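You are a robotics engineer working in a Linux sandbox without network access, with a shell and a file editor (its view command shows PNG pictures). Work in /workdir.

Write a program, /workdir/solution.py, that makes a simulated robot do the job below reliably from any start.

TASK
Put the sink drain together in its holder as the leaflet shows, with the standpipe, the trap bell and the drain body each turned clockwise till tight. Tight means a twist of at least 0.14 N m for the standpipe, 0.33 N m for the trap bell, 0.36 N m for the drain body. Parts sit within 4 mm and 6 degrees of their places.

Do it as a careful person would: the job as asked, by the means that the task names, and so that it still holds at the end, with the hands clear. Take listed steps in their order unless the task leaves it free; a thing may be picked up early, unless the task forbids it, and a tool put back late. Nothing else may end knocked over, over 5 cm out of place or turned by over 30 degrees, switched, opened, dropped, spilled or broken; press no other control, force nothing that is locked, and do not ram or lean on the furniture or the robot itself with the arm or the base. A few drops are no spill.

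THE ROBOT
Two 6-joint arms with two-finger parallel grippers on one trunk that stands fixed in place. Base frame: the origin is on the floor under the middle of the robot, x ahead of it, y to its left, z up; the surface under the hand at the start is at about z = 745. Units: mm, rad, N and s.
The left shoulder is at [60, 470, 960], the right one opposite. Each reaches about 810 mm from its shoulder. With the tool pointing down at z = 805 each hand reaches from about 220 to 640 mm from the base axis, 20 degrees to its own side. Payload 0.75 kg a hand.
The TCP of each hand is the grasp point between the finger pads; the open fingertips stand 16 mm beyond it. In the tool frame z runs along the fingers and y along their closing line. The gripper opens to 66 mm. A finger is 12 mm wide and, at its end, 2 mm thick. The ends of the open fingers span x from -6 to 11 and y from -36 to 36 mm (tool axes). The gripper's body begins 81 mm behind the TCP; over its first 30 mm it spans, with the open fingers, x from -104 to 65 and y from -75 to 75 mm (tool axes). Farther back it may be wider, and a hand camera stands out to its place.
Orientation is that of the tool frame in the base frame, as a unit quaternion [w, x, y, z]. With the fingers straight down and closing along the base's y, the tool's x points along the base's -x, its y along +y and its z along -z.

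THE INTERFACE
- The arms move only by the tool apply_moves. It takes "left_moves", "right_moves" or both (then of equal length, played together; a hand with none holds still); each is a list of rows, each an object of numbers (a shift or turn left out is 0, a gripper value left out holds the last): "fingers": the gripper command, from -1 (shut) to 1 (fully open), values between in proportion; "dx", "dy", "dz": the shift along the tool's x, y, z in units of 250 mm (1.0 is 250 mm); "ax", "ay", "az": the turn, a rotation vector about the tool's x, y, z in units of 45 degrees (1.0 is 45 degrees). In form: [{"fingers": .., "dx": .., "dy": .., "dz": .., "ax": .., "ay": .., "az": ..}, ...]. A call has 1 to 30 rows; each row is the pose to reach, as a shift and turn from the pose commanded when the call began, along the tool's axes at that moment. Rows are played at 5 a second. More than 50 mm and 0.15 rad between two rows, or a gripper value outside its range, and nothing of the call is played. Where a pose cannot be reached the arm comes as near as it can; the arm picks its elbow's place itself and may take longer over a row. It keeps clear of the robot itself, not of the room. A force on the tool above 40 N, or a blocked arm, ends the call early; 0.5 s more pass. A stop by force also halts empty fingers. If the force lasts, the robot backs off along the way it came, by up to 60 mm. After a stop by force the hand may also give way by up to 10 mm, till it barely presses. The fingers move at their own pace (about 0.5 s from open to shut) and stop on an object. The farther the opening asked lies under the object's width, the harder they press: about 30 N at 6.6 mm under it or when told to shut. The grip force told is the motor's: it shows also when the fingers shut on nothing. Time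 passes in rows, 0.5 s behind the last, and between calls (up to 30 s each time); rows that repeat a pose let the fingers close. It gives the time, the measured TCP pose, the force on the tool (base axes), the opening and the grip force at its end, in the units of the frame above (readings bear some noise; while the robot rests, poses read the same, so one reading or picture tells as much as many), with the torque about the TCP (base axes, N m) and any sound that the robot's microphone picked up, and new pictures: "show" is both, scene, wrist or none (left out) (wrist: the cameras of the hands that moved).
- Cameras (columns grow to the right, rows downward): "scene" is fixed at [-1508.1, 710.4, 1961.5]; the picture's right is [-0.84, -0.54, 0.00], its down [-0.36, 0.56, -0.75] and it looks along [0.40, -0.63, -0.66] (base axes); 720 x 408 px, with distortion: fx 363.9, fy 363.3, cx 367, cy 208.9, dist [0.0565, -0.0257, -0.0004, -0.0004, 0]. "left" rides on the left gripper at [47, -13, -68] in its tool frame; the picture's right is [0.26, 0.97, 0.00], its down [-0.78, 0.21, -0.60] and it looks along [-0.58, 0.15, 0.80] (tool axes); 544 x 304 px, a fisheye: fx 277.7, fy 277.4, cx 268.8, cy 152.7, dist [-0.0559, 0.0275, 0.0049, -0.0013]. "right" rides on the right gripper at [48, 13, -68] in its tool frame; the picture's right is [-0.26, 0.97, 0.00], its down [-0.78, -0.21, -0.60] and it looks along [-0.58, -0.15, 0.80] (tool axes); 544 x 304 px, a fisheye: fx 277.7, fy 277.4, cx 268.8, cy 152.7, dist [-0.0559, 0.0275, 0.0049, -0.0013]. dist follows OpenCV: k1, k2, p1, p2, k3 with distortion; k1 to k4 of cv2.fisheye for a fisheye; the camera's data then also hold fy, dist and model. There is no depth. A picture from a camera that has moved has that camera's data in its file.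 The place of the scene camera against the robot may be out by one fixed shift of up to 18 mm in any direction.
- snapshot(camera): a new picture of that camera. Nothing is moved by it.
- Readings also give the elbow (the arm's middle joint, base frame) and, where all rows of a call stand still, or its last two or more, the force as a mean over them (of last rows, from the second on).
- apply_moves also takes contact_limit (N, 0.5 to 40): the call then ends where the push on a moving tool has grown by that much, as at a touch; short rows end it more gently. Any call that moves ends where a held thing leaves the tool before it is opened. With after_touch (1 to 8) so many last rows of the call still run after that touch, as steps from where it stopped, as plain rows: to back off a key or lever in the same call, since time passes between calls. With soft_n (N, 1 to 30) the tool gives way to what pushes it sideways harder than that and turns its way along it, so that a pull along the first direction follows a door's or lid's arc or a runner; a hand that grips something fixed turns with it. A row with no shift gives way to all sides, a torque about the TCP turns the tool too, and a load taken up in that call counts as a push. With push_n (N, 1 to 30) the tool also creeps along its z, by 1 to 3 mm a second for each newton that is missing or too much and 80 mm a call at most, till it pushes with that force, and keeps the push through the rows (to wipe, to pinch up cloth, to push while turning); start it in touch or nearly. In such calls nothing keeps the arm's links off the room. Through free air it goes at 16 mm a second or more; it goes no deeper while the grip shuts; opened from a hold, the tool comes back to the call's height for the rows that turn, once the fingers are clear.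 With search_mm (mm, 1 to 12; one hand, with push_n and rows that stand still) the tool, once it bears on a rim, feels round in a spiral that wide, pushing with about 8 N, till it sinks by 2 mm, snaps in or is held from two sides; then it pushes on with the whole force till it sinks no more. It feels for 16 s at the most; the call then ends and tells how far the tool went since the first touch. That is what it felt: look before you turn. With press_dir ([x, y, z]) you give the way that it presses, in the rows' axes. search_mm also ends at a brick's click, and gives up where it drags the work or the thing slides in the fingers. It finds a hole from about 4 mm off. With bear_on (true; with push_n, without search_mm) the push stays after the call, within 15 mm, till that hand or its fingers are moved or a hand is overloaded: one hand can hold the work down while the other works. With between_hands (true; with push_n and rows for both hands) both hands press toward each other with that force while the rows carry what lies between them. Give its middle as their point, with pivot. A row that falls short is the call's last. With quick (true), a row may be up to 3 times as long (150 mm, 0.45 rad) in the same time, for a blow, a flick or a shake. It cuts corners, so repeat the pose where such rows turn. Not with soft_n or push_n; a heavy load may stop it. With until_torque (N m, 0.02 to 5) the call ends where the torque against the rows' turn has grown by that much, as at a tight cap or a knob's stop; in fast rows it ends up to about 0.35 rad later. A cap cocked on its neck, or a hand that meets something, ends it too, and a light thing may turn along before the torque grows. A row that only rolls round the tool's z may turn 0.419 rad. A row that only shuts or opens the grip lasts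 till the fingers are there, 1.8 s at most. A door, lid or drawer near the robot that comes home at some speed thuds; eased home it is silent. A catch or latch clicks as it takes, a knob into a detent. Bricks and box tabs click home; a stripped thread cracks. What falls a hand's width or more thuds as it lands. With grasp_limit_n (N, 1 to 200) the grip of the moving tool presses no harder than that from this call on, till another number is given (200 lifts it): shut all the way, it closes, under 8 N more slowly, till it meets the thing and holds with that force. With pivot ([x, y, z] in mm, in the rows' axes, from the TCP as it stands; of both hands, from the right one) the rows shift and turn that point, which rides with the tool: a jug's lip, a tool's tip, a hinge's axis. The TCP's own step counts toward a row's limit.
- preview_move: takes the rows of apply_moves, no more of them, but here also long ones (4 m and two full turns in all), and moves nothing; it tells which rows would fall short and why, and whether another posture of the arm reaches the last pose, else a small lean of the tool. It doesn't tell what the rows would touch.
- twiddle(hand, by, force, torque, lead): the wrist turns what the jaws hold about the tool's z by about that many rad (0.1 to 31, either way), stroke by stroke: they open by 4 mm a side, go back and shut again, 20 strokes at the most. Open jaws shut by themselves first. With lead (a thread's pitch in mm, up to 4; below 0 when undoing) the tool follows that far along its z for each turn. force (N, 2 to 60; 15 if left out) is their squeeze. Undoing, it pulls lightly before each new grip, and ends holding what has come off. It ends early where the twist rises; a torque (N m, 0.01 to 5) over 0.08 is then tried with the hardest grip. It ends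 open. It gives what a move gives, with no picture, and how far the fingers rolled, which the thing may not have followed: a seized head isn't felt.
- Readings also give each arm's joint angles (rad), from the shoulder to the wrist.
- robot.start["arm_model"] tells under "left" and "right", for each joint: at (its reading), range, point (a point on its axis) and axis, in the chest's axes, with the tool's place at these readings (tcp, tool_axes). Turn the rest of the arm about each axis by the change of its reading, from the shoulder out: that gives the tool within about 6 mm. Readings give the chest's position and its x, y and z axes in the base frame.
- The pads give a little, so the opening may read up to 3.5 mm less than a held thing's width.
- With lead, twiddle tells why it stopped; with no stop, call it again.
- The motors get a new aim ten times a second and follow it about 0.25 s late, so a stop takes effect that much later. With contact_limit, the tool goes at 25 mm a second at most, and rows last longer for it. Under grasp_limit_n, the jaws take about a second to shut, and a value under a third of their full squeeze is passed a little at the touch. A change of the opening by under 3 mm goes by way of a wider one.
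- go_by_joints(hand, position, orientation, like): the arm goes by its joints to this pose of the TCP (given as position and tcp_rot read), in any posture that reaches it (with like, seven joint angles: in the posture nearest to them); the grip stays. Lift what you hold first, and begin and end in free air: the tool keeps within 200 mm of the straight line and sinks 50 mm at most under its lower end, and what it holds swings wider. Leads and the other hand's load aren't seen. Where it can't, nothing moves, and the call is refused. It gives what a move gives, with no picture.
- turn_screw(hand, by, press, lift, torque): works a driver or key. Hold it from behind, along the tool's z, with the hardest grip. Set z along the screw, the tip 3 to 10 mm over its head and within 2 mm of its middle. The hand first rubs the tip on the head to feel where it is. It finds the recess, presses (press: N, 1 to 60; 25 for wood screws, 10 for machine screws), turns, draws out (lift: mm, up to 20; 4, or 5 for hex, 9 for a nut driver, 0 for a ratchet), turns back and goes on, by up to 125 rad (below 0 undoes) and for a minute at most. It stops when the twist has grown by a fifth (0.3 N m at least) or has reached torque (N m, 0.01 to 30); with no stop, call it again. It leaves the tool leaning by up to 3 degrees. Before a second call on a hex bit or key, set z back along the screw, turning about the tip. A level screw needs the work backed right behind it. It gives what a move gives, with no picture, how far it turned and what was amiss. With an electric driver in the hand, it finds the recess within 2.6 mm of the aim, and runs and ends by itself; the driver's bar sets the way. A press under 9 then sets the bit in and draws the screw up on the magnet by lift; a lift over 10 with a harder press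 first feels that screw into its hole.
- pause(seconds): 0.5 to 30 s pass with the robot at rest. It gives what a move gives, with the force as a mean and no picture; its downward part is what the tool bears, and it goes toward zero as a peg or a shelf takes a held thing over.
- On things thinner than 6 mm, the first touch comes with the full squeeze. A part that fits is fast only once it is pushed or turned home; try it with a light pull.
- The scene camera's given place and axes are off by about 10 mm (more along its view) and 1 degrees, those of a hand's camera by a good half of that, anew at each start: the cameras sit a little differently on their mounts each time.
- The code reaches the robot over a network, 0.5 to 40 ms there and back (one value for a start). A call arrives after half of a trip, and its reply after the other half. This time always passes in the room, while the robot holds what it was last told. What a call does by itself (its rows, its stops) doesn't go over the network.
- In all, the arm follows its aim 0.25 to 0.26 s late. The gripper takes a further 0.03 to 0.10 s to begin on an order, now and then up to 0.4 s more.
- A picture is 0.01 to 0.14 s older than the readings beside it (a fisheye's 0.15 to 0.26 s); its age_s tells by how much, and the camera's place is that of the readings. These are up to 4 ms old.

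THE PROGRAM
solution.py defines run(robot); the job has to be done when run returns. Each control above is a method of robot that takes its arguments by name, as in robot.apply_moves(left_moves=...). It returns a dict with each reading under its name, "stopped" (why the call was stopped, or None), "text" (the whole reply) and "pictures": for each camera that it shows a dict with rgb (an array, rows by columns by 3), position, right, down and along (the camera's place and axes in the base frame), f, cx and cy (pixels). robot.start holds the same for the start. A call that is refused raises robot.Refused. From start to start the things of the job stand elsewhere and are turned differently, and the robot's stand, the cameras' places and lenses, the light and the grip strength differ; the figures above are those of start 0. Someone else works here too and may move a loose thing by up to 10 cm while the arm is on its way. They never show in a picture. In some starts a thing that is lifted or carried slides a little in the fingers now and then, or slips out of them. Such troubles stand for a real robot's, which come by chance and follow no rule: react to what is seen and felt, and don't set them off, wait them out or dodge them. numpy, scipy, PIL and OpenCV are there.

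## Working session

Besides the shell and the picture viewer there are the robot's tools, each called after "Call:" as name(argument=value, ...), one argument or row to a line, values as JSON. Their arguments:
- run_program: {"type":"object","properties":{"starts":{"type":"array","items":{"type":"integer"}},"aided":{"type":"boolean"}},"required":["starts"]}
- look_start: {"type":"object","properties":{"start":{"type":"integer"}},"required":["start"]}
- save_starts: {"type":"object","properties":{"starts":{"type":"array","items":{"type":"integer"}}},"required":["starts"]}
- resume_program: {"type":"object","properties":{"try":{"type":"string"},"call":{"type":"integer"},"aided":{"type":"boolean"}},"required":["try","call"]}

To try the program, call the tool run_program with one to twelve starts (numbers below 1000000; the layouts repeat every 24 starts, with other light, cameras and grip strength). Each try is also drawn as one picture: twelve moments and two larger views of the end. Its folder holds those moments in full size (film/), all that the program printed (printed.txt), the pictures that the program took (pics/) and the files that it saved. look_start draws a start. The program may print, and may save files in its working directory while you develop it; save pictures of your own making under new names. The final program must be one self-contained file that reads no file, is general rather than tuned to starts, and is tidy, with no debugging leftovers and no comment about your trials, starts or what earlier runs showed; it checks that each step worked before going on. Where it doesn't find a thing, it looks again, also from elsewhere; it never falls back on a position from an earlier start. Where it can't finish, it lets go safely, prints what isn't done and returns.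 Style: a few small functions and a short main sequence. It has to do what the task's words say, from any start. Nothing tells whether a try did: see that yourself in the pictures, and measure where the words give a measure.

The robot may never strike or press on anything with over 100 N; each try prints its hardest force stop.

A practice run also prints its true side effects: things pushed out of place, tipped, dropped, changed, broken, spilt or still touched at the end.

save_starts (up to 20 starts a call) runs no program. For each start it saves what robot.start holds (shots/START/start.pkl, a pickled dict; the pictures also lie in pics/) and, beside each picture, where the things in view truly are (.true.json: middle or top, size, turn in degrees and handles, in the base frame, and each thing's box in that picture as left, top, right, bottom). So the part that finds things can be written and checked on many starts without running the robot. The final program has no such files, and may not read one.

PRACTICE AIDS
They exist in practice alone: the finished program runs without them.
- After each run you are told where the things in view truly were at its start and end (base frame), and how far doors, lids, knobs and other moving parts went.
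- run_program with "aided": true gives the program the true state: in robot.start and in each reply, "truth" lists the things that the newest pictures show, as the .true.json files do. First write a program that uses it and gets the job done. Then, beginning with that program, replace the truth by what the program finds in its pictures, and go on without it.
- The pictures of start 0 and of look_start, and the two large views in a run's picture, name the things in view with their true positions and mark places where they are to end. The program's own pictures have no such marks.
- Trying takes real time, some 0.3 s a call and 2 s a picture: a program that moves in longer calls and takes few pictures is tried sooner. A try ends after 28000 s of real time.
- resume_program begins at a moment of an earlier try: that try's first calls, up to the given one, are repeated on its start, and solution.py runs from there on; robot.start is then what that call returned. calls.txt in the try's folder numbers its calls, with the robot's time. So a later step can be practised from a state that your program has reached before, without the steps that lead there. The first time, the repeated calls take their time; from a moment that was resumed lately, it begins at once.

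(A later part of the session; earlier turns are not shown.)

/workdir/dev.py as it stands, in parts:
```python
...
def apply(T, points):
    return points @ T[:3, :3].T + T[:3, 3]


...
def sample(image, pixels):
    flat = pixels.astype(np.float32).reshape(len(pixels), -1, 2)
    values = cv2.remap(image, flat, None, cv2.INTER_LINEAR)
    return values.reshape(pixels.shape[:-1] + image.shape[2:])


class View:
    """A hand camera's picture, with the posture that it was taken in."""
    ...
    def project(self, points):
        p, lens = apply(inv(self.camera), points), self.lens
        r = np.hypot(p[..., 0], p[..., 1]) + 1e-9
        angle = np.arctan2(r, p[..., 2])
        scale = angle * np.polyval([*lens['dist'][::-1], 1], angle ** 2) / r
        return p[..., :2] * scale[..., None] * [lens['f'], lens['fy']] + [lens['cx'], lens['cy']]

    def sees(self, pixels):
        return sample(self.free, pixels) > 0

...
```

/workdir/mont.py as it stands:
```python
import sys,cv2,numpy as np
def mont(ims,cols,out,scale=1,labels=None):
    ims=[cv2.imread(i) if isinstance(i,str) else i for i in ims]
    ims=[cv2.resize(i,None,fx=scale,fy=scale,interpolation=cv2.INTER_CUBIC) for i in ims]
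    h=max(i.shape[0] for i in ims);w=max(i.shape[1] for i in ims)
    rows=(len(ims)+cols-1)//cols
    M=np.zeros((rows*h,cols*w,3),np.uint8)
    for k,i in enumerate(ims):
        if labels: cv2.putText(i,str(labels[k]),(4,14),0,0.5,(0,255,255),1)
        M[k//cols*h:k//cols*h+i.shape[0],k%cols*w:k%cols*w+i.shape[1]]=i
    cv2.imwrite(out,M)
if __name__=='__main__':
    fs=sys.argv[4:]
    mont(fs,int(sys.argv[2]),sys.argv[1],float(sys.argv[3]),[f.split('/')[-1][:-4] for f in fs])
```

Call:
resume_program(
  try="018_start0",
  call=442,
  aided=true,
)

```text
start 0: the program ran to its end; ended at 805 s after 77 calls; force stops 0; side effects: dr body is still touched; picture: runs/026_start0/film.png
truly, at the start (base frame, mm): trap cup middle [439.0, 241.0, 778.0], turned -63.0 degrees; gasket middle [332.0, -247.0, 759.0], turned -71.0 degrees; strainer basket middle [485.0, -254.0, 763.0], turned -119.0 degrees; splash guard middle [289.0, -50.0, 758.0], turned 99.0 degrees; standpipe middle [438.0, -141.0, 767.0], turned 175.0 degrees; trap bell middle [295.0, 65.0, 774.0], turned -94.0 degrees; drain body middle [647.0, -311.0, 792.0], turned -16.0 degrees; gasket rest middle [332.0, -247.0, 751.0], turned -71.0 degrees; leaflet middle [716.0, 66.0, 878.0], turned -85.0 degrees; valve plate middle [361.0, -515.0, 750.0], turned -90.0 degrees; dark post middle [525.0, -555.0, 824.0], turned -90.0 degrees; pale post middle [585.0, -555.0, 827.0], turned -90.0 degrees
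truly, at the end (base frame, mm): trap cup middle [440.0, -23.0, 790.0], turned -91.0 degrees; gasket middle [439.0, -9.0, 809.0], turned -38.0 degrees; strainer basket middle [485.0, -254.0, 763.0], turned -119.0 degrees; splash guard middle [289.0, -50.0, 758.0], turned 99.0 degrees; trap bell middle [440.0, -9.0, 826.0], turned -177.0 degrees; drain body middle [436.0, -10.0, 873.0], turned 18.0 degrees; leaflet middle [716.0, 66.0, 878.0], turned -85.0 degrees; gasket rest middle [332.0, -247.0, 751.0], turned -70.0 degrees
off (7 0) (( cup (440.00 -23.00 790.00) -91.00 0 757.00) (body (446.00 -8.00 875.00) 19.00 1 826.00))
   down [8.07 3.34 9.23] (1.70 4.80 5.40) (( cup (440.00 -23.00 790.00) -91.00 0 757.00) (body (447.00 -7.00 871.00) 19.00 1 821.00))
off (0 -6) (( cup (440.00 -23.00 790.00) -91.00 0 757.00) (body (439.00 -16.00 875.00) 19.00 1 826.00))
   down [ 1.61 -4.7   8.21] (0.40 1.20 6.30) (( cup (440.00 -23.00 790.00) -91.00 0 757.00) (body (441.00 -14.00 870.00) 19.00 1 822.00))
off (-5 0) (( cup (440.00 -23.00 790.00) -91.00 0 757.00) (body (435.00 -9.00 875.00) 19.00 1 826.00))
   down [-4.46  2.58  8.89] (2.00 2.60 5.30) (( cup (440.00 -23.00 790.00) -91.00 0 757.00) (body (434.00 -8.00 871.00) 19.00 1 823.00))
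off (0 5) (( cup (440.00 -23.00 790.00) -91.00 0 757.00) (body (439.00 -4.00 876.00) 19.00 1 827.00))
   down [-0.14  6.54  6.96] (2.90 4.80 5.50) (( cup (440.00 -23.00 790.00) -91.00 0 757.00) (body (439.00 -4.00 870.00) 19.00 1 821.00))
off (4 0) (( cup (440.00 -23.00 790.00) -91.00 0 757.00) (body (443.00 -11.00 876.00) 19.00 1 827.00))
   down [ 2.34 -1.13  4.1 ] (0.90 1.80 2.40) (( cup (440.00 -23.00 790.00) -91.00 0 757.00) (body (442.00 -10.00 866.00) 18.00 1 816.00))
off (0 -3.50) (( cup (440.00 -23.00 790.00) -91.00 0 757.00) (body (439.00 -13.00 876.00) 18.00 1 827.00))
   down [ 0.92 -4.06  5.84] (2.20 3.70 4.70) (( cup (440.00 -23.00 790.00) -91.00 0 757.00) (body (440.00 -12.00 867.00) 19.00 2 817.00))
off (-3 0) (( cup (440.00 -23.00 790.00) -91.00 0 757.00) (body (437.00 -8.00 874.00) 18.00 2 824.00))
   down [-2.5   2.2  10.52] (2.20 4.60 6.40) (( cup (440.00 -23.00 790.00) -91.00 0 757.00) (body (436.00 -7.00 872.00) 19.00 2 822.00))
```

```bash
cd /workdir
cat cam.py | head -40; sed -n 1,60p met3.py; python3 - <<'E'
import pickle
d,p=pickle.load(open('met4.pkl','rb'))
print(d);print(type(p),len(p));print({k:(type(v)) for k,v in p[0].items()} if isinstance(p[0],dict) else p[0])
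E
```

```text
import numpy as np, cv2, json
def loadpic(path):
    c=json.load(open(path[:-4]+'.json'))
    c={k:(np.array(v) if isinstance(v,list) else v) for k,v in c.items()}
    c['rgb']=cv2.imread(path)[:,:,::-1].copy()
    return c
def project(c,P):
    A=np.array([c['right'],c['down'],c['along']])
    q=(np.asarray(P,float)-c['position'])@A.T
    r=np.hypot(q[...,0],q[...,1])+1e-9
    th=np.arctan2(r,q[...,2]);k=c['dist'];t2=th*th
    d=th*(1+t2*(k[0]+t2*(k[1]+t2*(k[2]+t2*k[3]))))/r
    return np.stack([c['cx']+c['f']*d*q[...,0],c['cy']+c['fy']*d*q[...,1]],-1)
def topview(c,z,x0=200,x1=800,y0=-550,y1=500,s=1.):
    X,Y=np.meshgrid(np.arange(x1,x0,-s),np.arange(y1,y0,-s),indexing='ij')
    uv=project(c,np.stack([X,Y,np.full(X.shape,z)],-1)).astype(np.float32)
    return cv2.remap(c['rgb'],uv[...,0],uv[...,1],cv2.INTER_LINEAR)
from met import *
import sys
d,data=pickle.load(open('met3.pkl','rb'));d.update(hb=70,cox=-5.7,hp=10,hf=10)
keys=[k for k in d if k not in('cox','sr','sz','sl','dl','dlz','cfl','cf0','ch','dh','kh','ph','g1','skz')]
for s,(th,ims) in data.items():
    for k in('x','y','a'): d[f'H{s}{k}']=0;keys.append(f'H{s}{k}')
keys.append('cox')
def things(s):
    th=dict(data[s][0]);H=th['holder'];Cp=th['trap cup']
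    th['holder']=lambda d:H@pose(Rz(d[f'H{s}a']/100),[d[f'H{s}x'],d[f'H{s}y'],0])
    th['trap cup']=lambda d:Cp@pose(p=[d['cox'],0,0])
    return th
own={'holder':'hH','trap cup':'c','standpipe':'p','trap bell':'b','gasket':'g','drain body':'d','strainer basket':'k','splash guard':'s'}
for w in (5,4,4,3,3,2,2,2):
    A=np.eye(len(keys))*.5;B=np.zeros(len(keys))
    for s in data:
        th=things(s)
        for im in data[s][1]:
            fitcam(im,th,d,(8,6,w+2,w,2))
            if im['fit']<.55: continue
            m=match(im,th,d,w);C=im['C'];r=resid(im,th,d,C,m);h=[.1]*3+[1e-3]*3
            P=allpts(th,d,C)[0][m[0]];f=lambda P,C:((proj(im['c'],C,P)-m[1])*m[2]).sum(1)
            Jc=np.array([(f(P,C@delta(np.eye(6)[i]*h[i]))-r)/h[i] for i in range(6)]).T
            Jd=np.zeros((len(r),len(keys)));idx=allpts(th,d,C)[3]
            for j,k in enumerate(keys):
                for ti,nm in enumerate(th):
                    if k[0] in own[nm] and (m[5]==ti).any() and (k[0]!='H' or k[1]==str(s)):
                        d2={**d,k:d[k]+.05};P2=P.copy();P2[m[5]==ti]=allpts({nm:th[nm]},d2,C)[0][m[0][idx==ti]]
                        Jd[:,j]=np.clip((f(P2,C)-r)/.05,-9,9)
            W=m[3]/(1+(r/(.4*w))**2)**2
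            K=np.linalg.solve(Jc.T*W@Jc+np.diag([.02]*3+[300]*3),Jc.T*W)
            Jd=Jd-Jc@(K@Jd);r=r-Jc@(K@r);A+=Jd.T*W@Jd;B+=Jd.T*W@r
    x=-np.linalg.solve(A,B)
    for k,v in zip(keys,x): d[k]+=v*1.3
    print(w,np.mean([im['fit'] for s in data for im in data[s][1]]),flush=True)
print({k:round(float(v),1) for k,v in d.items()})
for s in data:
    th=things(s)
    for im in data[s][1]: fitcam(im,th,d,(4,3,2))
    data[s]=({k:(v(d) if callable(v) else v) for k,v in th.items()},data[s][1])
    H=data[s][0]['holder'];print(H[:3,3],np.degrees(rotvec(H)),np.array([im['fit'] for im in data[s][1]]))
pickle.dump((d,data),open('met4.pkl','wb'))
th,ims=data[0]
mont([draw(ims[i],th,d,1.5) for i in(0,1,17,21,22,44)],2,'v/a.png')
{'ha': np.float64(77.86532121010514), 'hb': np.float64(67.86831462418093), 'hp': np.float64(10.85782306584973), 'hro': np.float64(61.993114425414284), 'hri': np.float64(48.02963373339594), 'hz': np.float64(33.52997253172615), 'hs': np.float64(14.642862617209525), 'hf': np.float64(9.861809782964006), 'cr': np.float64(45.803660710615716), 'cf': np.float64(54.162458616731286), 'cf0': 48, 'cf1': np.float64(49.83430298540003), 'ct': np.float64(44.75808241732852), 'ci': np.float64(41.82007624658608), 'ch': 66, 'cn': np.float64(10.889060778498715), 'cni': np.float64(8.608427823536523), 'cnz': np.float64(40.90004615502235), 'cfl': 30, 'cox': np.float64(-6.8135467419902), 'sr': 13, 'sz': 15, 'sl': 82, 'pr': np.float64(16.425816159708486), 'pi': np.float64(12.242798675258154), 'ph': 44, 'pb': np.float64(16.227828700035136), 'br': np.float64(28.416406241264447), 'bh': np.float64(43.347066877365535), 'gro': np.float64(54.33531083648966), 'gri': np.float64(46.86838936890985), 'g1': 17, 'do': np.float64(60.03833006115821), 'di': np.float64(48.42057369605745), 'dh':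 95, 'db': np.float64(46.177552202372354), 'dn': np.float64(54.92906189474065), 'dn1': np.float64(14.635127731104006), 'dl': 44, 'dlz': 83, 'ko': np.float64(46.09998798788336), 'ki': np.float64(37.71518881480946), 'kh': 36, 'sg': np.float64(45.34768186786237), 'sh': np.float64(7.316022288454272), 'sk': np.float64(9.30008627527075), 'skz': 27, 'H0x': np.float64(-0.0680722108355317), 'H0y': np.float64(-0.031510126317446006), 'H0a': np.float64(0.03825978970660622), 'H1x': np.float64(-0.00510459405650014), 'H1y': np.float64(0.013247600272086235), 'H1a': np.float64(0.028934053436024353), 'H4x': np.float64(0.049960287871452166), 'H4y': np.float64(-0.038361084417973555), 'H4a': np.float64(0.029267210240920546)}
<class 'dict'> 3
({'standpipe': array([[-9.96194698e-01, -8.71557427e-02,  0.00000000e+00,
         4.38000000e+02],
       [ 8.71557427e-02, -9.96194698e-01,  0.00000000e+00,
        -1.41000000e+02],
       [ 0.00000000e+00,  0.00000000e+00,  1.00000000e+00,
         7.45000000e+02],
       [ 0.00000000e+00,  0.00000000e+00,  0.00000000e+00,
         1.00000000e+00]]), 'trap bell': array([[-6.97564737e-02,  9.97564050e-01,  0.00000000e+00,
         2.95000000e+02],
       [-9.97564050e-01, -6.97564737e-02,  0.00000000e+00,
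         6.50000000e+01],
       [ 0.00000000e+00,  0.00000000e+00,  1.00000000e+00,
         7.45000000e+02],
       [ 0.00000000e+00,  0.00000000e+00,  0.00000000e+00,
         1.00000000e+00]]), 'gasket': array([[ 3.25568154e-01,  9.45518576e-01,  0.00000000e+00,
         3.32000000e+02],
       [-9.45518576e-01,  3.25568154e-01,  0.00000000e+00,
        -2.47000000e+02],
       [ 0.00000000e+00,  0.00000000e+00,  1.00000000e+00,
         7.45000000e+02],
       [ 0.00000000e+00,  0.00000000e+00,  0.00000000e+00,
         1.00000000e+00]]), 'drain body': array([[ 9.61261696e-01,  2.75637356e-01,  0.00000000e+00,
         6.47000000e+02],
       [-2.75637356e-01,  9.61261696e-01,  0.00000000e+00,
        -3.11000000e+02],
       [ 0.00000000e+00,  0.00000000e+00,  1.00000000e+00,
         7.45000000e+02],
       [ 0.00000000e+00,  0.00000000e+00,  0.00000000e+00,
         1.00000000e+00]]), 'strainer basket': array([[-4.84809620e-01,  8.74619707e-01,  0.00000000e+00,
         4.85000000e+02],
       [-8.74619707e-01, -4.84809620e-01,  0.00000000e+00,
        -2.54000000e+02],
       [ 0.00000000e+00,  0.00000000e+00,  1.00000000e+00,
         7.45000000e+02],
       [ 0.00000000e+00,  0.00000000e+00,  0.00000000e+00,
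         1.00000000e+00]]), 'splash guard': array([[-1.56434465e-01, -9.87688341e-01,  0.00000000e+00,
         2.89000000e+02],
       [ 9.87688341e-01, -1.56434465e-01,  0.00000000e+00,
        -5.00000000e+01],
       [ 0.00000000e+00,  0.00000000e+00,  1.00000000e+00,
         7.45000000e+02],
       [ 0.00000000e+00,  0.00000000e+00,  0.00000000e+00,
         1.00000000e+00]]), 'trap cup': array([[ 4.53990500e-01,  8.91006524e-01,  0.00000000e+00,
         4.32156008e+02],
       [-8.91006524e-01,  4.53990500e-01,  0.00000000e+00,
         2.54432090e+02],
       [ 0.00000000e+00,  0.00000000e+00,  1.00000000e+00,
         7.45000000e+02],
       [ 0.00000000e+00,  0.00000000e+00,  0.00000000e+00,
         1.00000000e+00]]), 'holder': array([[ 9.66420242e-04,  9.99999533e-01,  0.00000000e+00,
         4.39940989e+02],
       [-9.99999533e-01,  9.66420242e-04,  0.00000000e+00,
        -9.72479487e+00],
       [ 0.00000000e+00,  0.00000000e+00,  1.00000000e+00,
         7.45000000e+02],
       [ 0.00000000e+00,  0.00000000e+00,  0.00000000e+00,
         1.00000000e+00]])}, [{'c': {'position': array([ 317.6,   59.3, 1013.3]), 'right': array([0.2903, 0.9569, 0.0095]), 'down': array([ 0.8   , -0.2482,  0.5463]), 'along': array([ 0.5251, -0.151 , -0.8375]), 'f': 277.7, 'cx': 268.8, 'cy': 152.7, 'fy': 277.4, 'dist': array([-0.0559,  0.0275,  0.0049, -0.0013]), 'model': 'fisheye', 'age_s': 0.197, 'rgb': array([[[ 3,  2,  2],
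        [ 0,  0,  0],
        [ 0,  0,  0],
        ...,
        [ 0,  0,  2],
        [ 1,  1,  2],
        [ 1,  0,  1]],

       [[ 0,  0,  0],
        [ 1,  1,  0],
        [ 0,  1,  1],
        ...,
        [ 0,  0,  0],
        [ 0,  0,  0],
        [ 1,  1,  1]],

       [[ 0,  1,  0],
        [ 0,  0,  0],
        [ 0,  0,  0],
        ...,
        [ 1,  1,  1],
        [ 0,  0,  0],
        [ 1,  0,  1]],

       ...,

       [[ 1,  1,  1],
        [ 0,  0,  0],
        [20, 21, 21],
        ...,
        [ 0,  0,  0],
        [ 0,  0,  0],
        [ 0,  0,  0]],

       [[ 0,  0,  0],
        [ 0,  0,  0],
        [ 0,  1,  1],
        ...,
        [ 0,  0,  0],
        [ 1,  1,  1],
        [ 0,  0,  0]],

       [[ 0,  0,  0],
        [ 0,  0,  0],
        [ 0,  0,  0],
        ...,
        [ 0,  0,  0],
        [ 0,  1,  1],
        [ 1,  2,  1]]], shape=(304, 544, 3), dtype=uint8)}, 'C': array([[ 3.03353717e-01,  8.08308012e-01,  5.04593580e-01,
         3.20875262e+02],
       [ 9.52877939e-01, -2.57547753e-01, -1.60289699e-01,
         6.10601636e+01],
       [ 3.93494347e-04,  5.29440566e-01, -8.48346941e-01,
         1.01782065e+03],
       [ 0.00000000e+00,  0.00000000e+00,  0.00000000e+00,
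         1.00000000e+00]]), 'C0': array([[ 2.90328955e-01,  7.99983398e-01,  5.25105380e-01,
         3.17600000e+02],
       [ 9.56879598e-01, -2.48156969e-01, -1.50995213e-01,
         5.93000000e+01],
       [ 9.51489556e-03,  5.46300907e-01, -8.37534946e-01,
         1.01330000e+03],
       [ 0.00000000e+00,  0.00000000e+00,  0.00000000e+00,
         1.00000000e+00]]), 'side': 'left', 'name': 'holder', 'img': array([[[ 3.,  2.,  2.],
        [ 0.,  0.,  0.],
        [ 0.,  0.,  0.],
        ...,
        [ 0.,  0.,  2.],
        [ 1.,  1.,  2.],
        [ 1.,  0.,  1.]],

       [[ 0.,  0.,  0.],
        [ 1.,  1.,  0.],
        [ 0.,  1.,  1.],
        ...,
        [ 0.,  0.,  0.],
        [ 0.,  0.,  0.],
        [ 1.,  1.,  1.]],

       [[ 0.,  1.,  0.],
        [ 0.,  0.,  0.],
        [ 0.,  0.,  0.],
        ...,
        [ 1.,  1.,  1.],
        [ 0.,  0.,  0.],
        [ 1.,  0.,  1.]],

       ...,

       [[ 1.,  1.,  1.],
        [ 0.,  0.,  0.],
        [20., 21., 21.],
        ...,
        [ 0.,  0.,  0.],
        [ 0.,  0.,  0.],
        [ 0.,  0.,  0.]],

       [[ 0.,  0.,  0.],
        [ 0.,  0.,  0.],
        [ 0.,  1.,  1.],
        ...,
        [ 0.,  0.,  0.],
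        [ 1.,  1.,  1.],
        [ 0.,  0.,  0.]],

       [[ 0.,  0.,  0.],
        [ 0.,  0.,  0.],
        [ 0.,  0.,  0.],
        ...,
        [ 0.,  0.,  0.],
        [ 0.,  1.,  1.],
        [ 1.,  2.,  1.]]], shape=(304, 544, 3), dtype=float32), 'mask': array([[0, 0, 0, ..., 0, 0, 0],
       [0, 0, 0, ..., 0, 0, 0],
       [0, 0, 0, ..., 0, 0, 0],
       ...,
       [1, 1, 1, ..., 1, 1, 1],
       [1, 1, 1, ..., 1, 1, 1],
       [1, 1, 1, ..., 1, 1, 1]], shape=(304, 544), dtype=uint8), 'q': array([-0.942,  0.654,  0.983, -0.028,  1.559, -0.389]), 'dq': array([ 0.027,  0.062, -0.042, -0.026,  0.011,  0.576]), 'cmd': array([-0.9396128 ,  0.64594505,  0.97247403, -0.02961224,  1.55532263,
       -0.38476982]), 'fit': np.float32(0.90810543), 'n': 421}, {'c': {'position': array([438.6, 244.8, 899.8]), 'right': array([ 0.9815,  0.1251, -0.1449]), 'down': array([ 0.1851, -0.4263,  0.8855]), 'along': array([ 0.049 , -0.8959, -0.4416]), 'f': 277.7, 'cx': 268.8, 'cy': 152.7, 'fy': 277.4, 'dist': array([-0.0559,  0.0275,  0.0049, -0.0013]), 'model': 'fisheye', 'age_s': 0.19, 'rgb': array([[[ 1,  2,  0],
        [ 0,  0,  0],
        [ 0,  0,  0],
        ...,
        [ 1,  0,  2],
        [ 0,  0,  0],
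        [ 0,  0,  0]],

       [[ 0,  0,  0],
        [ 0,  0,  0],
        [ 0,  0,  0],
        ...,
        [ 0,  0,  0],
        [ 0,  0,  0],
        [ 0,  0,  0]],

       [[ 0,  0,  0],
        [ 0,  0,  0],
        [ 0,  0,  0],
        ...,
        [ 0,  0,  0],
        [ 0,  0,  0],
        [ 1,  2,  2]],

       ...,

       [[ 0,  0,  0],
        [ 0,  0,  0],
        [20, 22, 23],
        ...,
        [ 0,  0,  0],
        [ 0,  0,  0],
        [ 0,  0,  0]],

       [[ 0,  2,  1],
        [ 0,  0,  0],
        [ 2,  3,  4],
        ...,
        [ 0,  0,  0],
        [ 1,  1,  2],
        [ 0,  0,  0]],

       [[ 0,  0,  0],
        [ 0,  1,  1],
        [ 0,  0,  0],
        ...,
        [ 3,  3,  3],
        [ 0,  0,  0],
        [ 2,  1,  2]]], shape=(304, 544, 3), dtype=uint8)}, 'C': array([[ 9.81271326e-01,  1.82150593e-01,  6.26717409e-02,
         4.39911255e+02],
       [ 1.33572022e-01, -4.08978325e-01, -9.02715484e-01,
         2.46284514e+02],
       [-1.38798777e-01,  8.94180011e-01, -4.25648926e-01,
         9.05426680e+02],
       [ 0.00000000e+00,  0.00000000e+00,  0.00000000e+00,
         1.00000000e+00]]), 'C0': array([[ 9.81502269e-01,  1.85073531e-01,  4.90008681e-02,
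         4.38600000e+02],
       [ 1.25110432e-01, -4.26300167e-01, -8.95888133e-01,
         2.44800000e+02],
       [-1.44916102e-01,  8.85446755e-01, -4.41569211e-01,
         8.99800000e+02],
       [ 0.00000000e+00,  0.00000000e+00,  0.00000000e+00,
         1.00000000e+00]]), 'side': 'left', 'name': 'holder', 'img': array([[[ 1.,  2.,  0.],
        [ 0.,  0.,  0.],
        [ 0.,  0.,  0.],
        ...,
        [ 1.,  0.,  2.],
        [ 0.,  0.,  0.],
        [ 0.,  0.,  0.]],

       [[ 0.,  0.,  0.],
        [ 0.,  0.,  0.],
        [ 0.,  0.,  0.],
        ...,
        [ 0.,  0.,  0.],
        [ 0.,  0.,  0.],
        [ 0.,  0.,  0.]],

       [[ 0.,  0.,  0.],
        [ 0.,  0.,  0.],
        [ 0.,  0.,  0.],
        ...,
        [ 0.,  0.,  0.],
        [ 0.,  0.,  0.],
        [ 1.,  2.,  2.]],

       ...,

       [[ 0.,  0.,  0.],
        [ 0.,  0.,  0.],
        [20., 22., 23.],
        ...,
        [ 0.,  0.,  0.],
        [ 0.,  0.,  0.],
        [ 0.,  0.,  0.]],

       [[ 0.,  2.,  1.],
        [ 0.,  0.,  0.],
        [ 2.,  3.,  4.],
        ...,
        [ 0.,  0.,  0.],
        [ 1.,  1.,  2.],
        [ 0.,  0.,  0.]],

       [[ 0.,  0.,  0.],
        [ 0.,  1.,  1.],
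        [ 0.,  0.,  0.],
        ...,
        [ 3.,  3.,  3.],
        [ 0.,  0.,  0.],
        [ 2.,  1.,  2.]]], shape=(304, 544, 3), dtype=float32), 'mask': array([[0, 0, 0, ..., 0, 0, 0],
       [0, 0, 0, ..., 0, 0, 0],
       [0, 0, 0, ..., 0, 0, 0],
       ...,
       [1, 1, 1, ..., 1, 1, 1],
       [1, 1, 1, ..., 1, 1, 1],
       [1, 1, 1, ..., 1, 1, 1]], shape=(304, 544), dtype=uint8), 'q': array([-0.482,  0.487,  1.646, -0.586,  0.927,  1.525]), 'dq': array([ 0.46 , -0.167,  0.663, -0.558, -0.632,  1.914]), 'cmd': array([-0.47799317,  0.44275688,  1.647581  , -0.59479978,  0.92743753,
        1.5313776 ]), 'fit': np.float32(0.88056225), 'n': 281}, {'c': {'position': array([289.7,  51.6, 975.8]), 'right': array([ 0.1554,  0.9877, -0.0196]), 'down': array([ 0.7425, -0.1036,  0.6617]), 'along': array([ 0.6515, -0.1174, -0.7495]), 'f': 277.7, 'cx': 268.8, 'cy': 152.7, 'fy': 277.4, 'dist': array([-0.0559,  0.0275,  0.0049, -0.0013]), 'model': 'fisheye', 'age_s': 0.169, 'rgb': array([[[ 0,  0,  0],
< truncated lines 355-5217 >
... 1.],
        [1., 0., 0.],
        [1., 0., 0.]],

       [[1., 1., 1.],
        [0., 0., 0.],
        [0., 0., 0.],
        ...,
        [1., 0., 0.],
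        [1., 1., 0.],
        [2., 1., 1.]],

       [[0., 0., 0.],
        [0., 0., 0.],
        [0., 0., 0.],
        ...,
        [0., 0., 0.],
        [1., 1., 0.],
        [0., 1., 1.]],

       ...,

       [[0., 0., 0.],
        [0., 0., 0.],
        [2., 2., 2.],
        ...,
        [0., 0., 0.],
        [1., 0., 0.],
        [0., 0., 0.]],

       [[0., 0., 0.],
        [1., 0., 0.],
        [0., 0., 0.],
        ...,
        [0., 0., 0.],
        [0., 0., 0.],
        [0., 1., 0.]],

       [[0., 0., 1.],
        [0., 0., 1.],
        [0., 0., 0.],
        ...,
        [0., 0., 0.],
        [0., 0., 0.],
        [0., 0., 0.]]], shape=(304, 544, 3), dtype=float32), 'mask': array([[0, 0, 0, ..., 0, 0, 0],
       [0, 0, 0, ..., 0, 0, 0],
       [0, 0, 0, ..., 0, 0, 0],
       ...,
       [1, 1, 1, ..., 1, 1, 1],
       [1, 1, 1, ..., 1, 1, 1],
       [1, 1, 1, ..., 1, 1, 1]], shape=(304, 544), dtype=uint8), 'q': array([ 0.543,  0.428,  1.682, -0.017,  1.063,  0.668]), 'dq': array([ 0.105, -0.021,  0.045, -0.007, -0.066,  1.075]), 'cmd': array([ 0.54414343,  0.38378061,  1.68834015, -0.01682998,  1.05321269,
        0.67067378]), 'fit': np.float32(0.91224146), 'n': 244}, {'c': {'position': array([ 585.1, -425.4,  970.2]), 'right': array([-8.364e-01,  5.481e-01,  2.000e-04]), 'down': array([0.4059, 0.6191, 0.6722]), 'along': array([ 0.3684,  0.5623, -0.7403]), 'f': 277.7, 'cx': 268.8, 'cy': 152.7, 'fy': 277.4, 'dist': array([-0.0559,  0.0275,  0.0049, -0.0013]), 'model': 'fisheye', 'age_s': 0.23, 'rgb': array([[[0, 0, 0],
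        [0, 0, 0],
        [0, 0, 0],
        ...,
        [1, 0, 0],
        [1, 0, 0],
        [0, 0, 0]],

       [[0, 0, 0],
        [0, 0, 0],
        [0, 0, 0],
        ...,
        [0, 0, 0],
        [1, 1, 1],
        [0, 0, 0]],

       [[0, 0, 0],
        [0, 0, 0],
        [0, 0, 0],
        ...,
        [0, 0, 0],
        [0, 0, 0],
        [0, 0, 0]],

       ...,

       [[1, 0, 1],
        [0, 0, 0],
        [0, 0, 1],
        ...,
        [1, 0, 1],
        [0, 0, 0],
        [0, 0, 1]],

       [[0, 0, 1],
        [1, 0, 1],
        [0, 0, 1],
        ...,
        [0, 0, 0],
        [0, 0, 1],
        [0, 0, 2]],

       [[0, 0, 0],
        [1, 1, 1],
        [1, 0, 0],
        ...,
        [0, 0, 0],
        [1, 1, 3],
        [0, 0, 2]]], shape=(304, 544, 3), dtype=uint8)}, 'C': array([[-8.58468362e-01,  3.74514190e-01,  3.50387204e-01,
         5.84015567e+02],
       [ 5.12235129e-01,  6.60003889e-01,  5.49554400e-01,
        -4.20326680e+02],
       [-2.54409961e-02,  6.51255701e-01, -7.58431782e-01,
         9.65237173e+02],
       [ 0.00000000e+00,  0.00000000e+00,  0.00000000e+00,
         1.00000000e+00]]), 'C0': array([[-8.36387576e-01,  4.05904218e-01,  3.68371536e-01,
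         5.85100000e+02],
       [ 5.48138477e-01,  6.19135255e-01,  5.62330638e-01,
        -4.25400000e+02],
       [ 1.80572785e-04,  6.72244972e-01, -7.40328755e-01,
         9.70200000e+02],
       [ 0.00000000e+00,  0.00000000e+00,  0.00000000e+00,
         1.00000000e+00]]), 'side': 'right', 'name': 'drain body', 'img': array([[[0., 0., 0.],
        [0., 0., 0.],
        [0., 0., 0.],
        ...,
        [1., 0., 0.],
        [1., 0., 0.],
        [0., 0., 0.]],

       [[0., 0., 0.],
        [0., 0., 0.],
        [0., 0., 0.],
        ...,
        [0., 0., 0.],
        [1., 1., 1.],
        [0., 0., 0.]],

       [[0., 0., 0.],
        [0., 0., 0.],
        [0., 0., 0.],
        ...,
        [0., 0., 0.],
        [0., 0., 0.],
        [0., 0., 0.]],

       ...,

       [[1., 0., 1.],
        [0., 0., 0.],
        [0., 0., 1.],
        ...,
        [1., 0., 1.],
        [0., 0., 0.],
        [0., 0., 1.]],

       [[0., 0., 1.],
        [1., 0., 1.],
        [0., 0., 1.],
        ...,
        [0., 0., 0.],
        [0., 0., 1.],
        [0., 0., 2.]],

       [[0., 0., 0.],
        [1., 1., 1.],
        [1., 0., 0.],
        ...,
        [0., 0., 0.],
        [1., 1., 3.],
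        [0., 0., 2.]]], shape=(304, 544, 3), dtype=float32), 'mask': array([[0, 0, 0, ..., 0, 0, 0],
       [0, 0, 0, ..., 0, 0, 0],
       [0, 0, 0, ..., 0, 0, 0],
       ...,
       [1, 1, 1, ..., 1, 1, 1],
       [1, 1, 1, ..., 1, 1, 1],
       [1, 1, 1, ..., 1, 1, 1]], shape=(304, 544), dtype=uint8), 'q': array([ 0.136,  0.764,  0.906,  0.073,  1.407, -1.126]), 'dq': array([-0.407,  0.336, -0.776,  0.09 ,  0.344, -1.794]), 'cmd': array([ 0.13356473,  0.75856663,  0.88975163,  0.07658033,  1.40985553,
       -1.12691211]), 'fit': np.float32(0.9286447), 'n': 170}, {'c': {'position': array([ 548.8, -310.5,  988.7]), 'right': array([ 0.1595,  0.9871, -0.0172]), 'down': array([ 0.8323, -0.125 ,  0.5402]), 'along': array([ 0.531 , -0.1004, -0.8414]), 'f': 277.7, 'cx': 268.8, 'cy': 152.7, 'fy': 277.4, 'dist': array([-0.0559,  0.0275,  0.0049, -0.0013]), 'model': 'fisheye', 'age_s': 0.23, 'rgb': array([[[0, 1, 0],
        [0, 0, 0],
        [0, 0, 0],
        ...,
        [0, 0, 0],
        [0, 0, 0],
        [0, 0, 0]],

       [[0, 0, 1],
        [2, 1, 1],
        [0, 0, 0],
        ...,
        [0, 0, 0],
        [1, 1, 1],
        [0, 0, 0]],

       [[0, 0, 1],
        [0, 0, 0],
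        [0, 0, 0],
        ...,
        [0, 0, 0],
        [0, 0, 0],
        [0, 0, 0]],

       ...,

       [[0, 0, 0],
        [0, 0, 0],
        [3, 4, 3],
        ...,
        [0, 0, 0],
        [0, 0, 0],
        [0, 1, 1]],

       [[0, 0, 0],
        [1, 1, 1],
        [0, 0, 0],
        ...,
        [0, 0, 0],
        [0, 0, 0],
        [1, 1, 1]],

       [[0, 0, 0],
        [0, 0, 0],
        [0, 0, 0],
        ...,
        [1, 2, 0],
        [0, 0, 0],
        [1, 0, 0]]], shape=(304, 544, 3), dtype=uint8)}, 'C': array([[ 1.28127708e-01,  8.26626793e-01,  5.47970287e-01,
         5.49097839e+02],
       [ 9.90537169e-01, -7.92594559e-02, -1.12044884e-01,
        -3.06397481e+02],
       [-4.91874762e-02,  5.57140991e-01, -8.28959896e-01,
         9.81715710e+02],
       [ 0.00000000e+00,  0.00000000e+00,  0.00000000e+00,
         1.00000000e+00]]), 'C0': array([[ 1.59445100e-01,  8.32231912e-01,  5.31005936e-01,
         5.48800000e+02],
       [ 9.87057074e-01, -1.25026863e-01, -1.00432152e-01,
        -3.10500000e+02],
       [-1.71928353e-02,  5.40146580e-01, -8.41395316e-01,
         9.88700000e+02],
       [ 0.00000000e+00,  0.00000000e+00,  0.00000000e+00,
         1.00000000e+00]]), 'side': 'right', 'name': 'drain body', 'img': array([[[0., 1., 0.],
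        [0., 0., 0.],
        [0., 0., 0.],
        ...,
        [0., 0., 0.],
        [0., 0., 0.],
        [0., 0., 0.]],

       [[0., 0., 1.],
        [2., 1., 1.],
        [0., 0., 0.],
        ...,
        [0., 0., 0.],
        [1., 1., 1.],
        [0., 0., 0.]],

       [[0., 0., 1.],
        [0., 0., 0.],
        [0., 0., 0.],
        ...,
        [0., 0., 0.],
        [0., 0., 0.],
        [0., 0., 0.]],

       ...,

       [[0., 0., 0.],
        [0., 0., 0.],
        [3., 4., 3.],
        ...,
        [0., 0., 0.],
        [0., 0., 0.],
        [0., 1., 1.]],

       [[0., 0., 0.],
        [1., 1., 1.],
        [0., 0., 0.],
        ...,
        [0., 0., 0.],
        [0., 0., 0.],
        [1., 1., 1.]],

       [[0., 0., 0.],
        [0., 0., 0.],
        [0., 0., 0.],
        ...,
        [1., 2., 0.],
        [0., 0., 0.],
        [1., 0., 0.]]], shape=(304, 544, 3), dtype=float32), 'mask': array([[0, 0, 0, ..., 0, 0, 0],
       [0, 0, 0, ..., 0, 0, 0],
       [0, 0, 0, ..., 0, 0, 0],
       ...,
       [1, 1, 1, ..., 1, 1, 1],
       [1, 1, 1, ..., 1, 1, 1],
       [1, 1, 1, ..., 1, 1, 1]], shape=(304, 544), dtype=uint8), 'q': array([0.272, 0.864, 0.684, 0.012, 1.663, 0.173]), 'dq': array([ 0.136,  0.1  , -0.222, -0.061,  0.256,  1.299]), 'cmd': array([0.27405889, 0.85586679, 0.67106077, 0.01431249, 1.66733601,
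       0.17462426]), 'fit': np.float32(0.90079045), 'n': 109}, {'c': {'position': array([ 569. , -433.8,  940. ]), 'right': array([-0.7962,  0.6046,  0.0245]), 'down': array([0.433 , 0.5412, 0.7209]), 'along': array([ 0.4225,  0.5845, -0.6927]), 'f': 277.7, 'cx': 268.8, 'cy': 152.7, 'fy': 277.4, 'dist': array([-0.0559,  0.0275,  0.0049, -0.0013]), 'model': 'fisheye', 'age_s': 0.207, 'rgb': array([[[0, 0, 0],
        [1, 1, 1],
        [0, 0, 0],
        ...,
        [1, 1, 1],
        [1, 1, 1],
        [1, 0, 0]],

       [[1, 1, 0],
        [0, 0, 0],
        [0, 0, 0],
        ...,
        [0, 0, 1],
        [0, 0, 0],
        [0, 0, 0]],

       [[1, 0, 0],
        [0, 0, 0],
        [0, 0, 0],
        ...,
        [1, 0, 1],
        [1, 0, 0],
        [0, 0, 0]],

       ...,

       [[1, 1, 0],
        [0, 0, 0],
        [1, 0, 0],
        ...,
        [0, 0, 1],
        [0, 0, 0],
        [0, 1, 0]],

       [[0, 0, 0],
        [0, 0, 0],
        [0, 0, 0],
        ...,
        [1, 0, 1],
        [0, 0, 0],
        [0, 0, 0]],

       [[0, 0, 1],
        [1, 1, 1],
        [0, 0, 0],
        ...,
        [0, 0, 0],
        [0, 0, 0],
        [0, 0, 1]]], shape=(304, 544, 3), dtype=uint8)}, 'C': array([[-8.24643705e-01,  4.00044295e-01,  3.99909142e-01,
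         5.68409975e+02],
       [ 5.65643299e-01,  5.87234482e-01,  5.78967462e-01,
        -4.28434849e+02],
       [-3.22780741e-03,  7.03647799e-01, -7.10541593e-01,
         9.34698012e+02],
       [ 0.00000000e+00,  0.00000000e+00,  0.00000000e+00,
         1.00000000e+00]]), 'C0': array([[-7.96200002e-01,  4.33048300e-01,  4.22533699e-01,
         5.69000000e+02],
       [ 6.04538688e-01,  5.41169456e-01,  5.84524247e-01,
        -4.33800000e+02],
       [ 2.44648995e-02,  7.20836174e-01, -6.92673573e-01,
         9.40000000e+02],
       [ 0.00000000e+00,  0.00000000e+00,  0.00000000e+00,
         1.00000000e+00]]), 'side': 'right', 'name': 'drain body', 'img': array([[[0., 0., 0.],
        [1., 1., 1.],
        [0., 0., 0.],
        ...,
        [1., 1., 1.],
        [1., 1., 1.],
        [1., 0., 0.]],

       [[1., 1., 0.],
        [0., 0., 0.],
        [0., 0., 0.],
        ...,
        [0., 0., 1.],
        [0., 0., 0.],
        [0., 0., 0.]],

       [[1., 0., 0.],
        [0., 0., 0.],
        [0., 0., 0.],
        ...,
        [1., 0., 1.],
        [1., 0., 0.],
        [0., 0., 0.]],

       ...,

       [[1., 1., 0.],
        [0., 0., 0.],
        [1., 0., 0.],
        ...,
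        [0., 0., 1.],
        [0., 0., 0.],
        [0., 1., 0.]],

       [[0., 0., 0.],
        [0., 0., 0.],
        [0., 0., 0.],
        ...,
        [1., 0., 1.],
        [0., 0., 0.],
        [0., 0., 0.]],

       [[0., 0., 1.],
        [1., 1., 1.],
        [0., 0., 0.],
        ...,
        [0., 0., 0.],
        [0., 0., 0.],
        [0., 0., 1.]]], shape=(304, 544, 3), dtype=float32), 'mask': array([[0, 0, 0, ..., 0, 0, 0],
       [0, 0, 0, ..., 0, 0, 0],
       [0, 0, 0, ..., 0, 0, 0],
       ...,
       [1, 1, 1, ..., 1, 1, 1],
       [1, 1, 1, ..., 1, 1, 1],
       [1, 1, 1, ..., 1, 1, 1]], shape=(304, 544), dtype=uint8), 'q': array([ 0.105,  0.702,  1.115,  0.145,  1.23 , -1.119]), 'dq': array([-0.167, -0.162,  0.431,  0.133, -0.433, -1.292]), 'cmd': array([ 0.101001  ,  0.65012649,  1.1202007 ,  0.14874049,  1.22370715,
       -1.12638179]), 'fit': np.float32(0.95384467), 'n': 182}, {'c': {'position': array([ 572.1, -372.1,  989.7]), 'right': array([-0.4854,  0.8743,  0.0111]), 'down': array([0.746 , 0.4075, 0.5267]), 'along': array([ 0.4559,  0.2638, -0.85  ]), 'f': 277.7, 'cx': 268.8, 'cy': 152.7, 'fy': 277.4, 'dist': array([-0.0559,  0.0275,  0.0049, -0.0013]), 'model': 'fisheye', 'age_s': 0.203, 'rgb': array([[[0, 0, 0],
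        [0, 0, 0],
        [0, 0, 0],
        ...,
        [0, 0, 0],
        [1, 1, 2],
        [1, 1, 2]],

       [[0, 0, 0],
        [0, 0, 0],
        [0, 0, 0],
        ...,
        [0, 0, 0],
        [0, 0, 0],
        [0, 0, 0]],

       [[1, 1, 0],
        [0, 0, 0],
        [0, 0, 0],
        ...,
        [0, 0, 0],
        [0, 0, 0],
        [1, 1, 1]],

       ...,

       [[0, 0, 0],
        [0, 0, 0],
        [2, 2, 1],
        ...,
        [1, 1, 1],
        [1, 1, 1],
        [1, 1, 1]],

       [[1, 1, 0],
        [1, 1, 0],
        [0, 0, 0],
        ...,
        [0, 0, 0],
        [0, 0, 0],
        [0, 0, 1]],

       [[0, 1, 0],
        [0, 0, 0],
        [0, 0, 0],
        ...,
        [0, 0, 0],
        [0, 0, 0],
        [0, 0, 1]]], shape=(304, 544, 3), dtype=uint8)}, 'C': array([[-5.13892246e-01,  7.25761544e-01,  4.57367402e-01,
         5.71037680e+02],
       [ 8.57547036e-01,  4.48885460e-01,  2.51226841e-01,
        -3.66976131e+02],
       [-2.29747967e-02,  5.21317586e-01, -8.53053418e-01,
         9.83964324e+02],
       [ 0.00000000e+00,  0.00000000e+00,  0.00000000e+00,
         1.00000000e+00]]), 'C0': array([[-4.85352286e-01,  7.46030917e-01,  4.55928755e-01,
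         5.72100000e+02],
       [ 8.74248756e-01,  4.07508923e-01,  2.63866614e-01,
        -3.72100000e+02],
       [ 1.10576159e-02,  5.26663411e-01, -8.50001988e-01,
         9.89700000e+02],
       [ 0.00000000e+00,  0.00000000e+00,  0.00000000e+00,
         1.00000000e+00]]), 'side': 'right', 'name': 'drain body', 'img': array([[[0., 0., 0.],
        [0., 0., 0.],
        [0., 0., 0.],
        ...,
        [0., 0., 0.],
        [1., 1., 2.],
        [1., 1., 2.]],

       [[0., 0., 0.],
        [0., 0., 0.],
        [0., 0., 0.],
        ...,
        [0., 0., 0.],
        [0., 0., 0.],
        [0., 0., 0.]],

       [[1., 1., 0.],
        [0., 0., 0.],
        [0., 0., 0.],
        ...,
        [0., 0., 0.],
        [0., 0., 0.],
        [1., 1., 1.]],

       ...,

       [[0., 0., 0.],
        [0., 0., 0.],
        [2., 2., 1.],
        ...,
        [1., 1., 1.],
        [1., 1., 1.],
        [1., 1., 1.]],

       [[1., 1., 0.],
        [1., 1., 0.],
        [0., 0., 0.],
        ...,
        [0., 0., 0.],
        [0., 0., 0.],
        [0., 0., 1.]],

       [[0., 1., 0.],
        [0., 0., 0.],
        [0., 0., 0.],
        ...,
        [0., 0., 0.],
        [0., 0., 0.],
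        [0., 0., 1.]]], shape=(304, 544, 3), dtype=float32), 'mask': array([[0, 0, 0, ..., 0, 0, 0],
       [0, 0, 0, ..., 0, 0, 0],
       [0, 0, 0, ..., 0, 0, 0],
       ...,
       [1, 1, 1, ..., 1, 1, 1],
       [1, 1, 1, ..., 1, 1, 1],
       [1, 1, 1, ..., 1, 1, 1]], shape=(304, 544), dtype=uint8), 'q': array([ 0.22 ,  0.965,  0.489, -0.014,  1.77 , -0.552]), 'dq': array([ 0.115,  0.263, -0.626, -0.159,  0.54 ,  0.567]), 'cmd': array([ 0.2213307 ,  0.96488227,  0.4608529 , -0.0163502 ,  1.78255519,
       -0.54768406]), 'fit': np.float32(0.90732676), 'n': 187}])
```

```bash
cd /workdir
cat > mv.py <<'E'
import pickle,numpy as np,cv2
from dev import *
def load():
    d,data=pickle.load(open('met4.pkl','rb'));out={}
    for s,(th,ims) in data.items():
        V=[]
        for im in ims:
            v=View.__new__(View);v.lens=im['c'];v.image=im['img'];v.camera=im['C'];v.free=im['mask'].astype(np.uint8).copy();v.name=im['name'];v.ok=im['fit']>.6
            v.free[:3]=0;v.free[-3:]=0;v.free[:,:22]=0;v.free[:,-22:]=0
            if v.ok:V.append(v)
        out[s]=(th,V)
    return out
def rect(v,T,ax,ay,org,n=300,k=3):
    a,b=np.meshgrid((np.arange(n)-n/2)/k,(n/2-np.arange(n))/k)
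    P=np.array(org)+a[...,None]*np.array(ax)+b[...,None]*np.array(ay)
    I=sample(v.image,v.project(apply(T,P)))[:,:,::-1].clip(0,255).astype(np.uint8).copy()
    for g in range(-n//2//(10*k),n//2//(10*k)+1):
        for h in range(-n//2//(10*k),n//2//(10*k)+1): cv2.circle(I,(n//2+g*10*k,n//2+h*10*k),1 if g or h else 3,(0,0,255),-1)
    return I
E
python3 - <<'E'
from mv import *
from mont import mont
D=load();ims=[];lab=[]
for name,z,org in(('trap bell',58,(0,0,58)),('strainer basket',36,(0,0,36)),('trap cup',16,(55,0,16))):
    c=0
    for s,(th,V) in D.items():
        k=0
        for v in V:
            if v.name==name and k<2:
                ims.append(rect(v,th[name],(1,0,0),(0,1,0),org));lab.append(str((inv(th[name])@v.camera)[:3,3].round()));k+=1
th,V=D[0];c=0
for s,(th,V) in D.items():
  for v in V:
    e=(inv(th['trap cup'])@v.camera)[:3,3]
    if e[0]>150 and c<6 and v.sees(v.project(apply(th['trap cup'],np.array([[82,0,15.]]))))[0] and norm(e)<330:
        ims.append(rect(v,th['trap cup'],(0,1,0),(0,0,1),(82,0,20)));lab.append(str(e.round()));c+=1
mont(ims,6,'v/a.png',1,lab)
E
```

```text
(no output)
```

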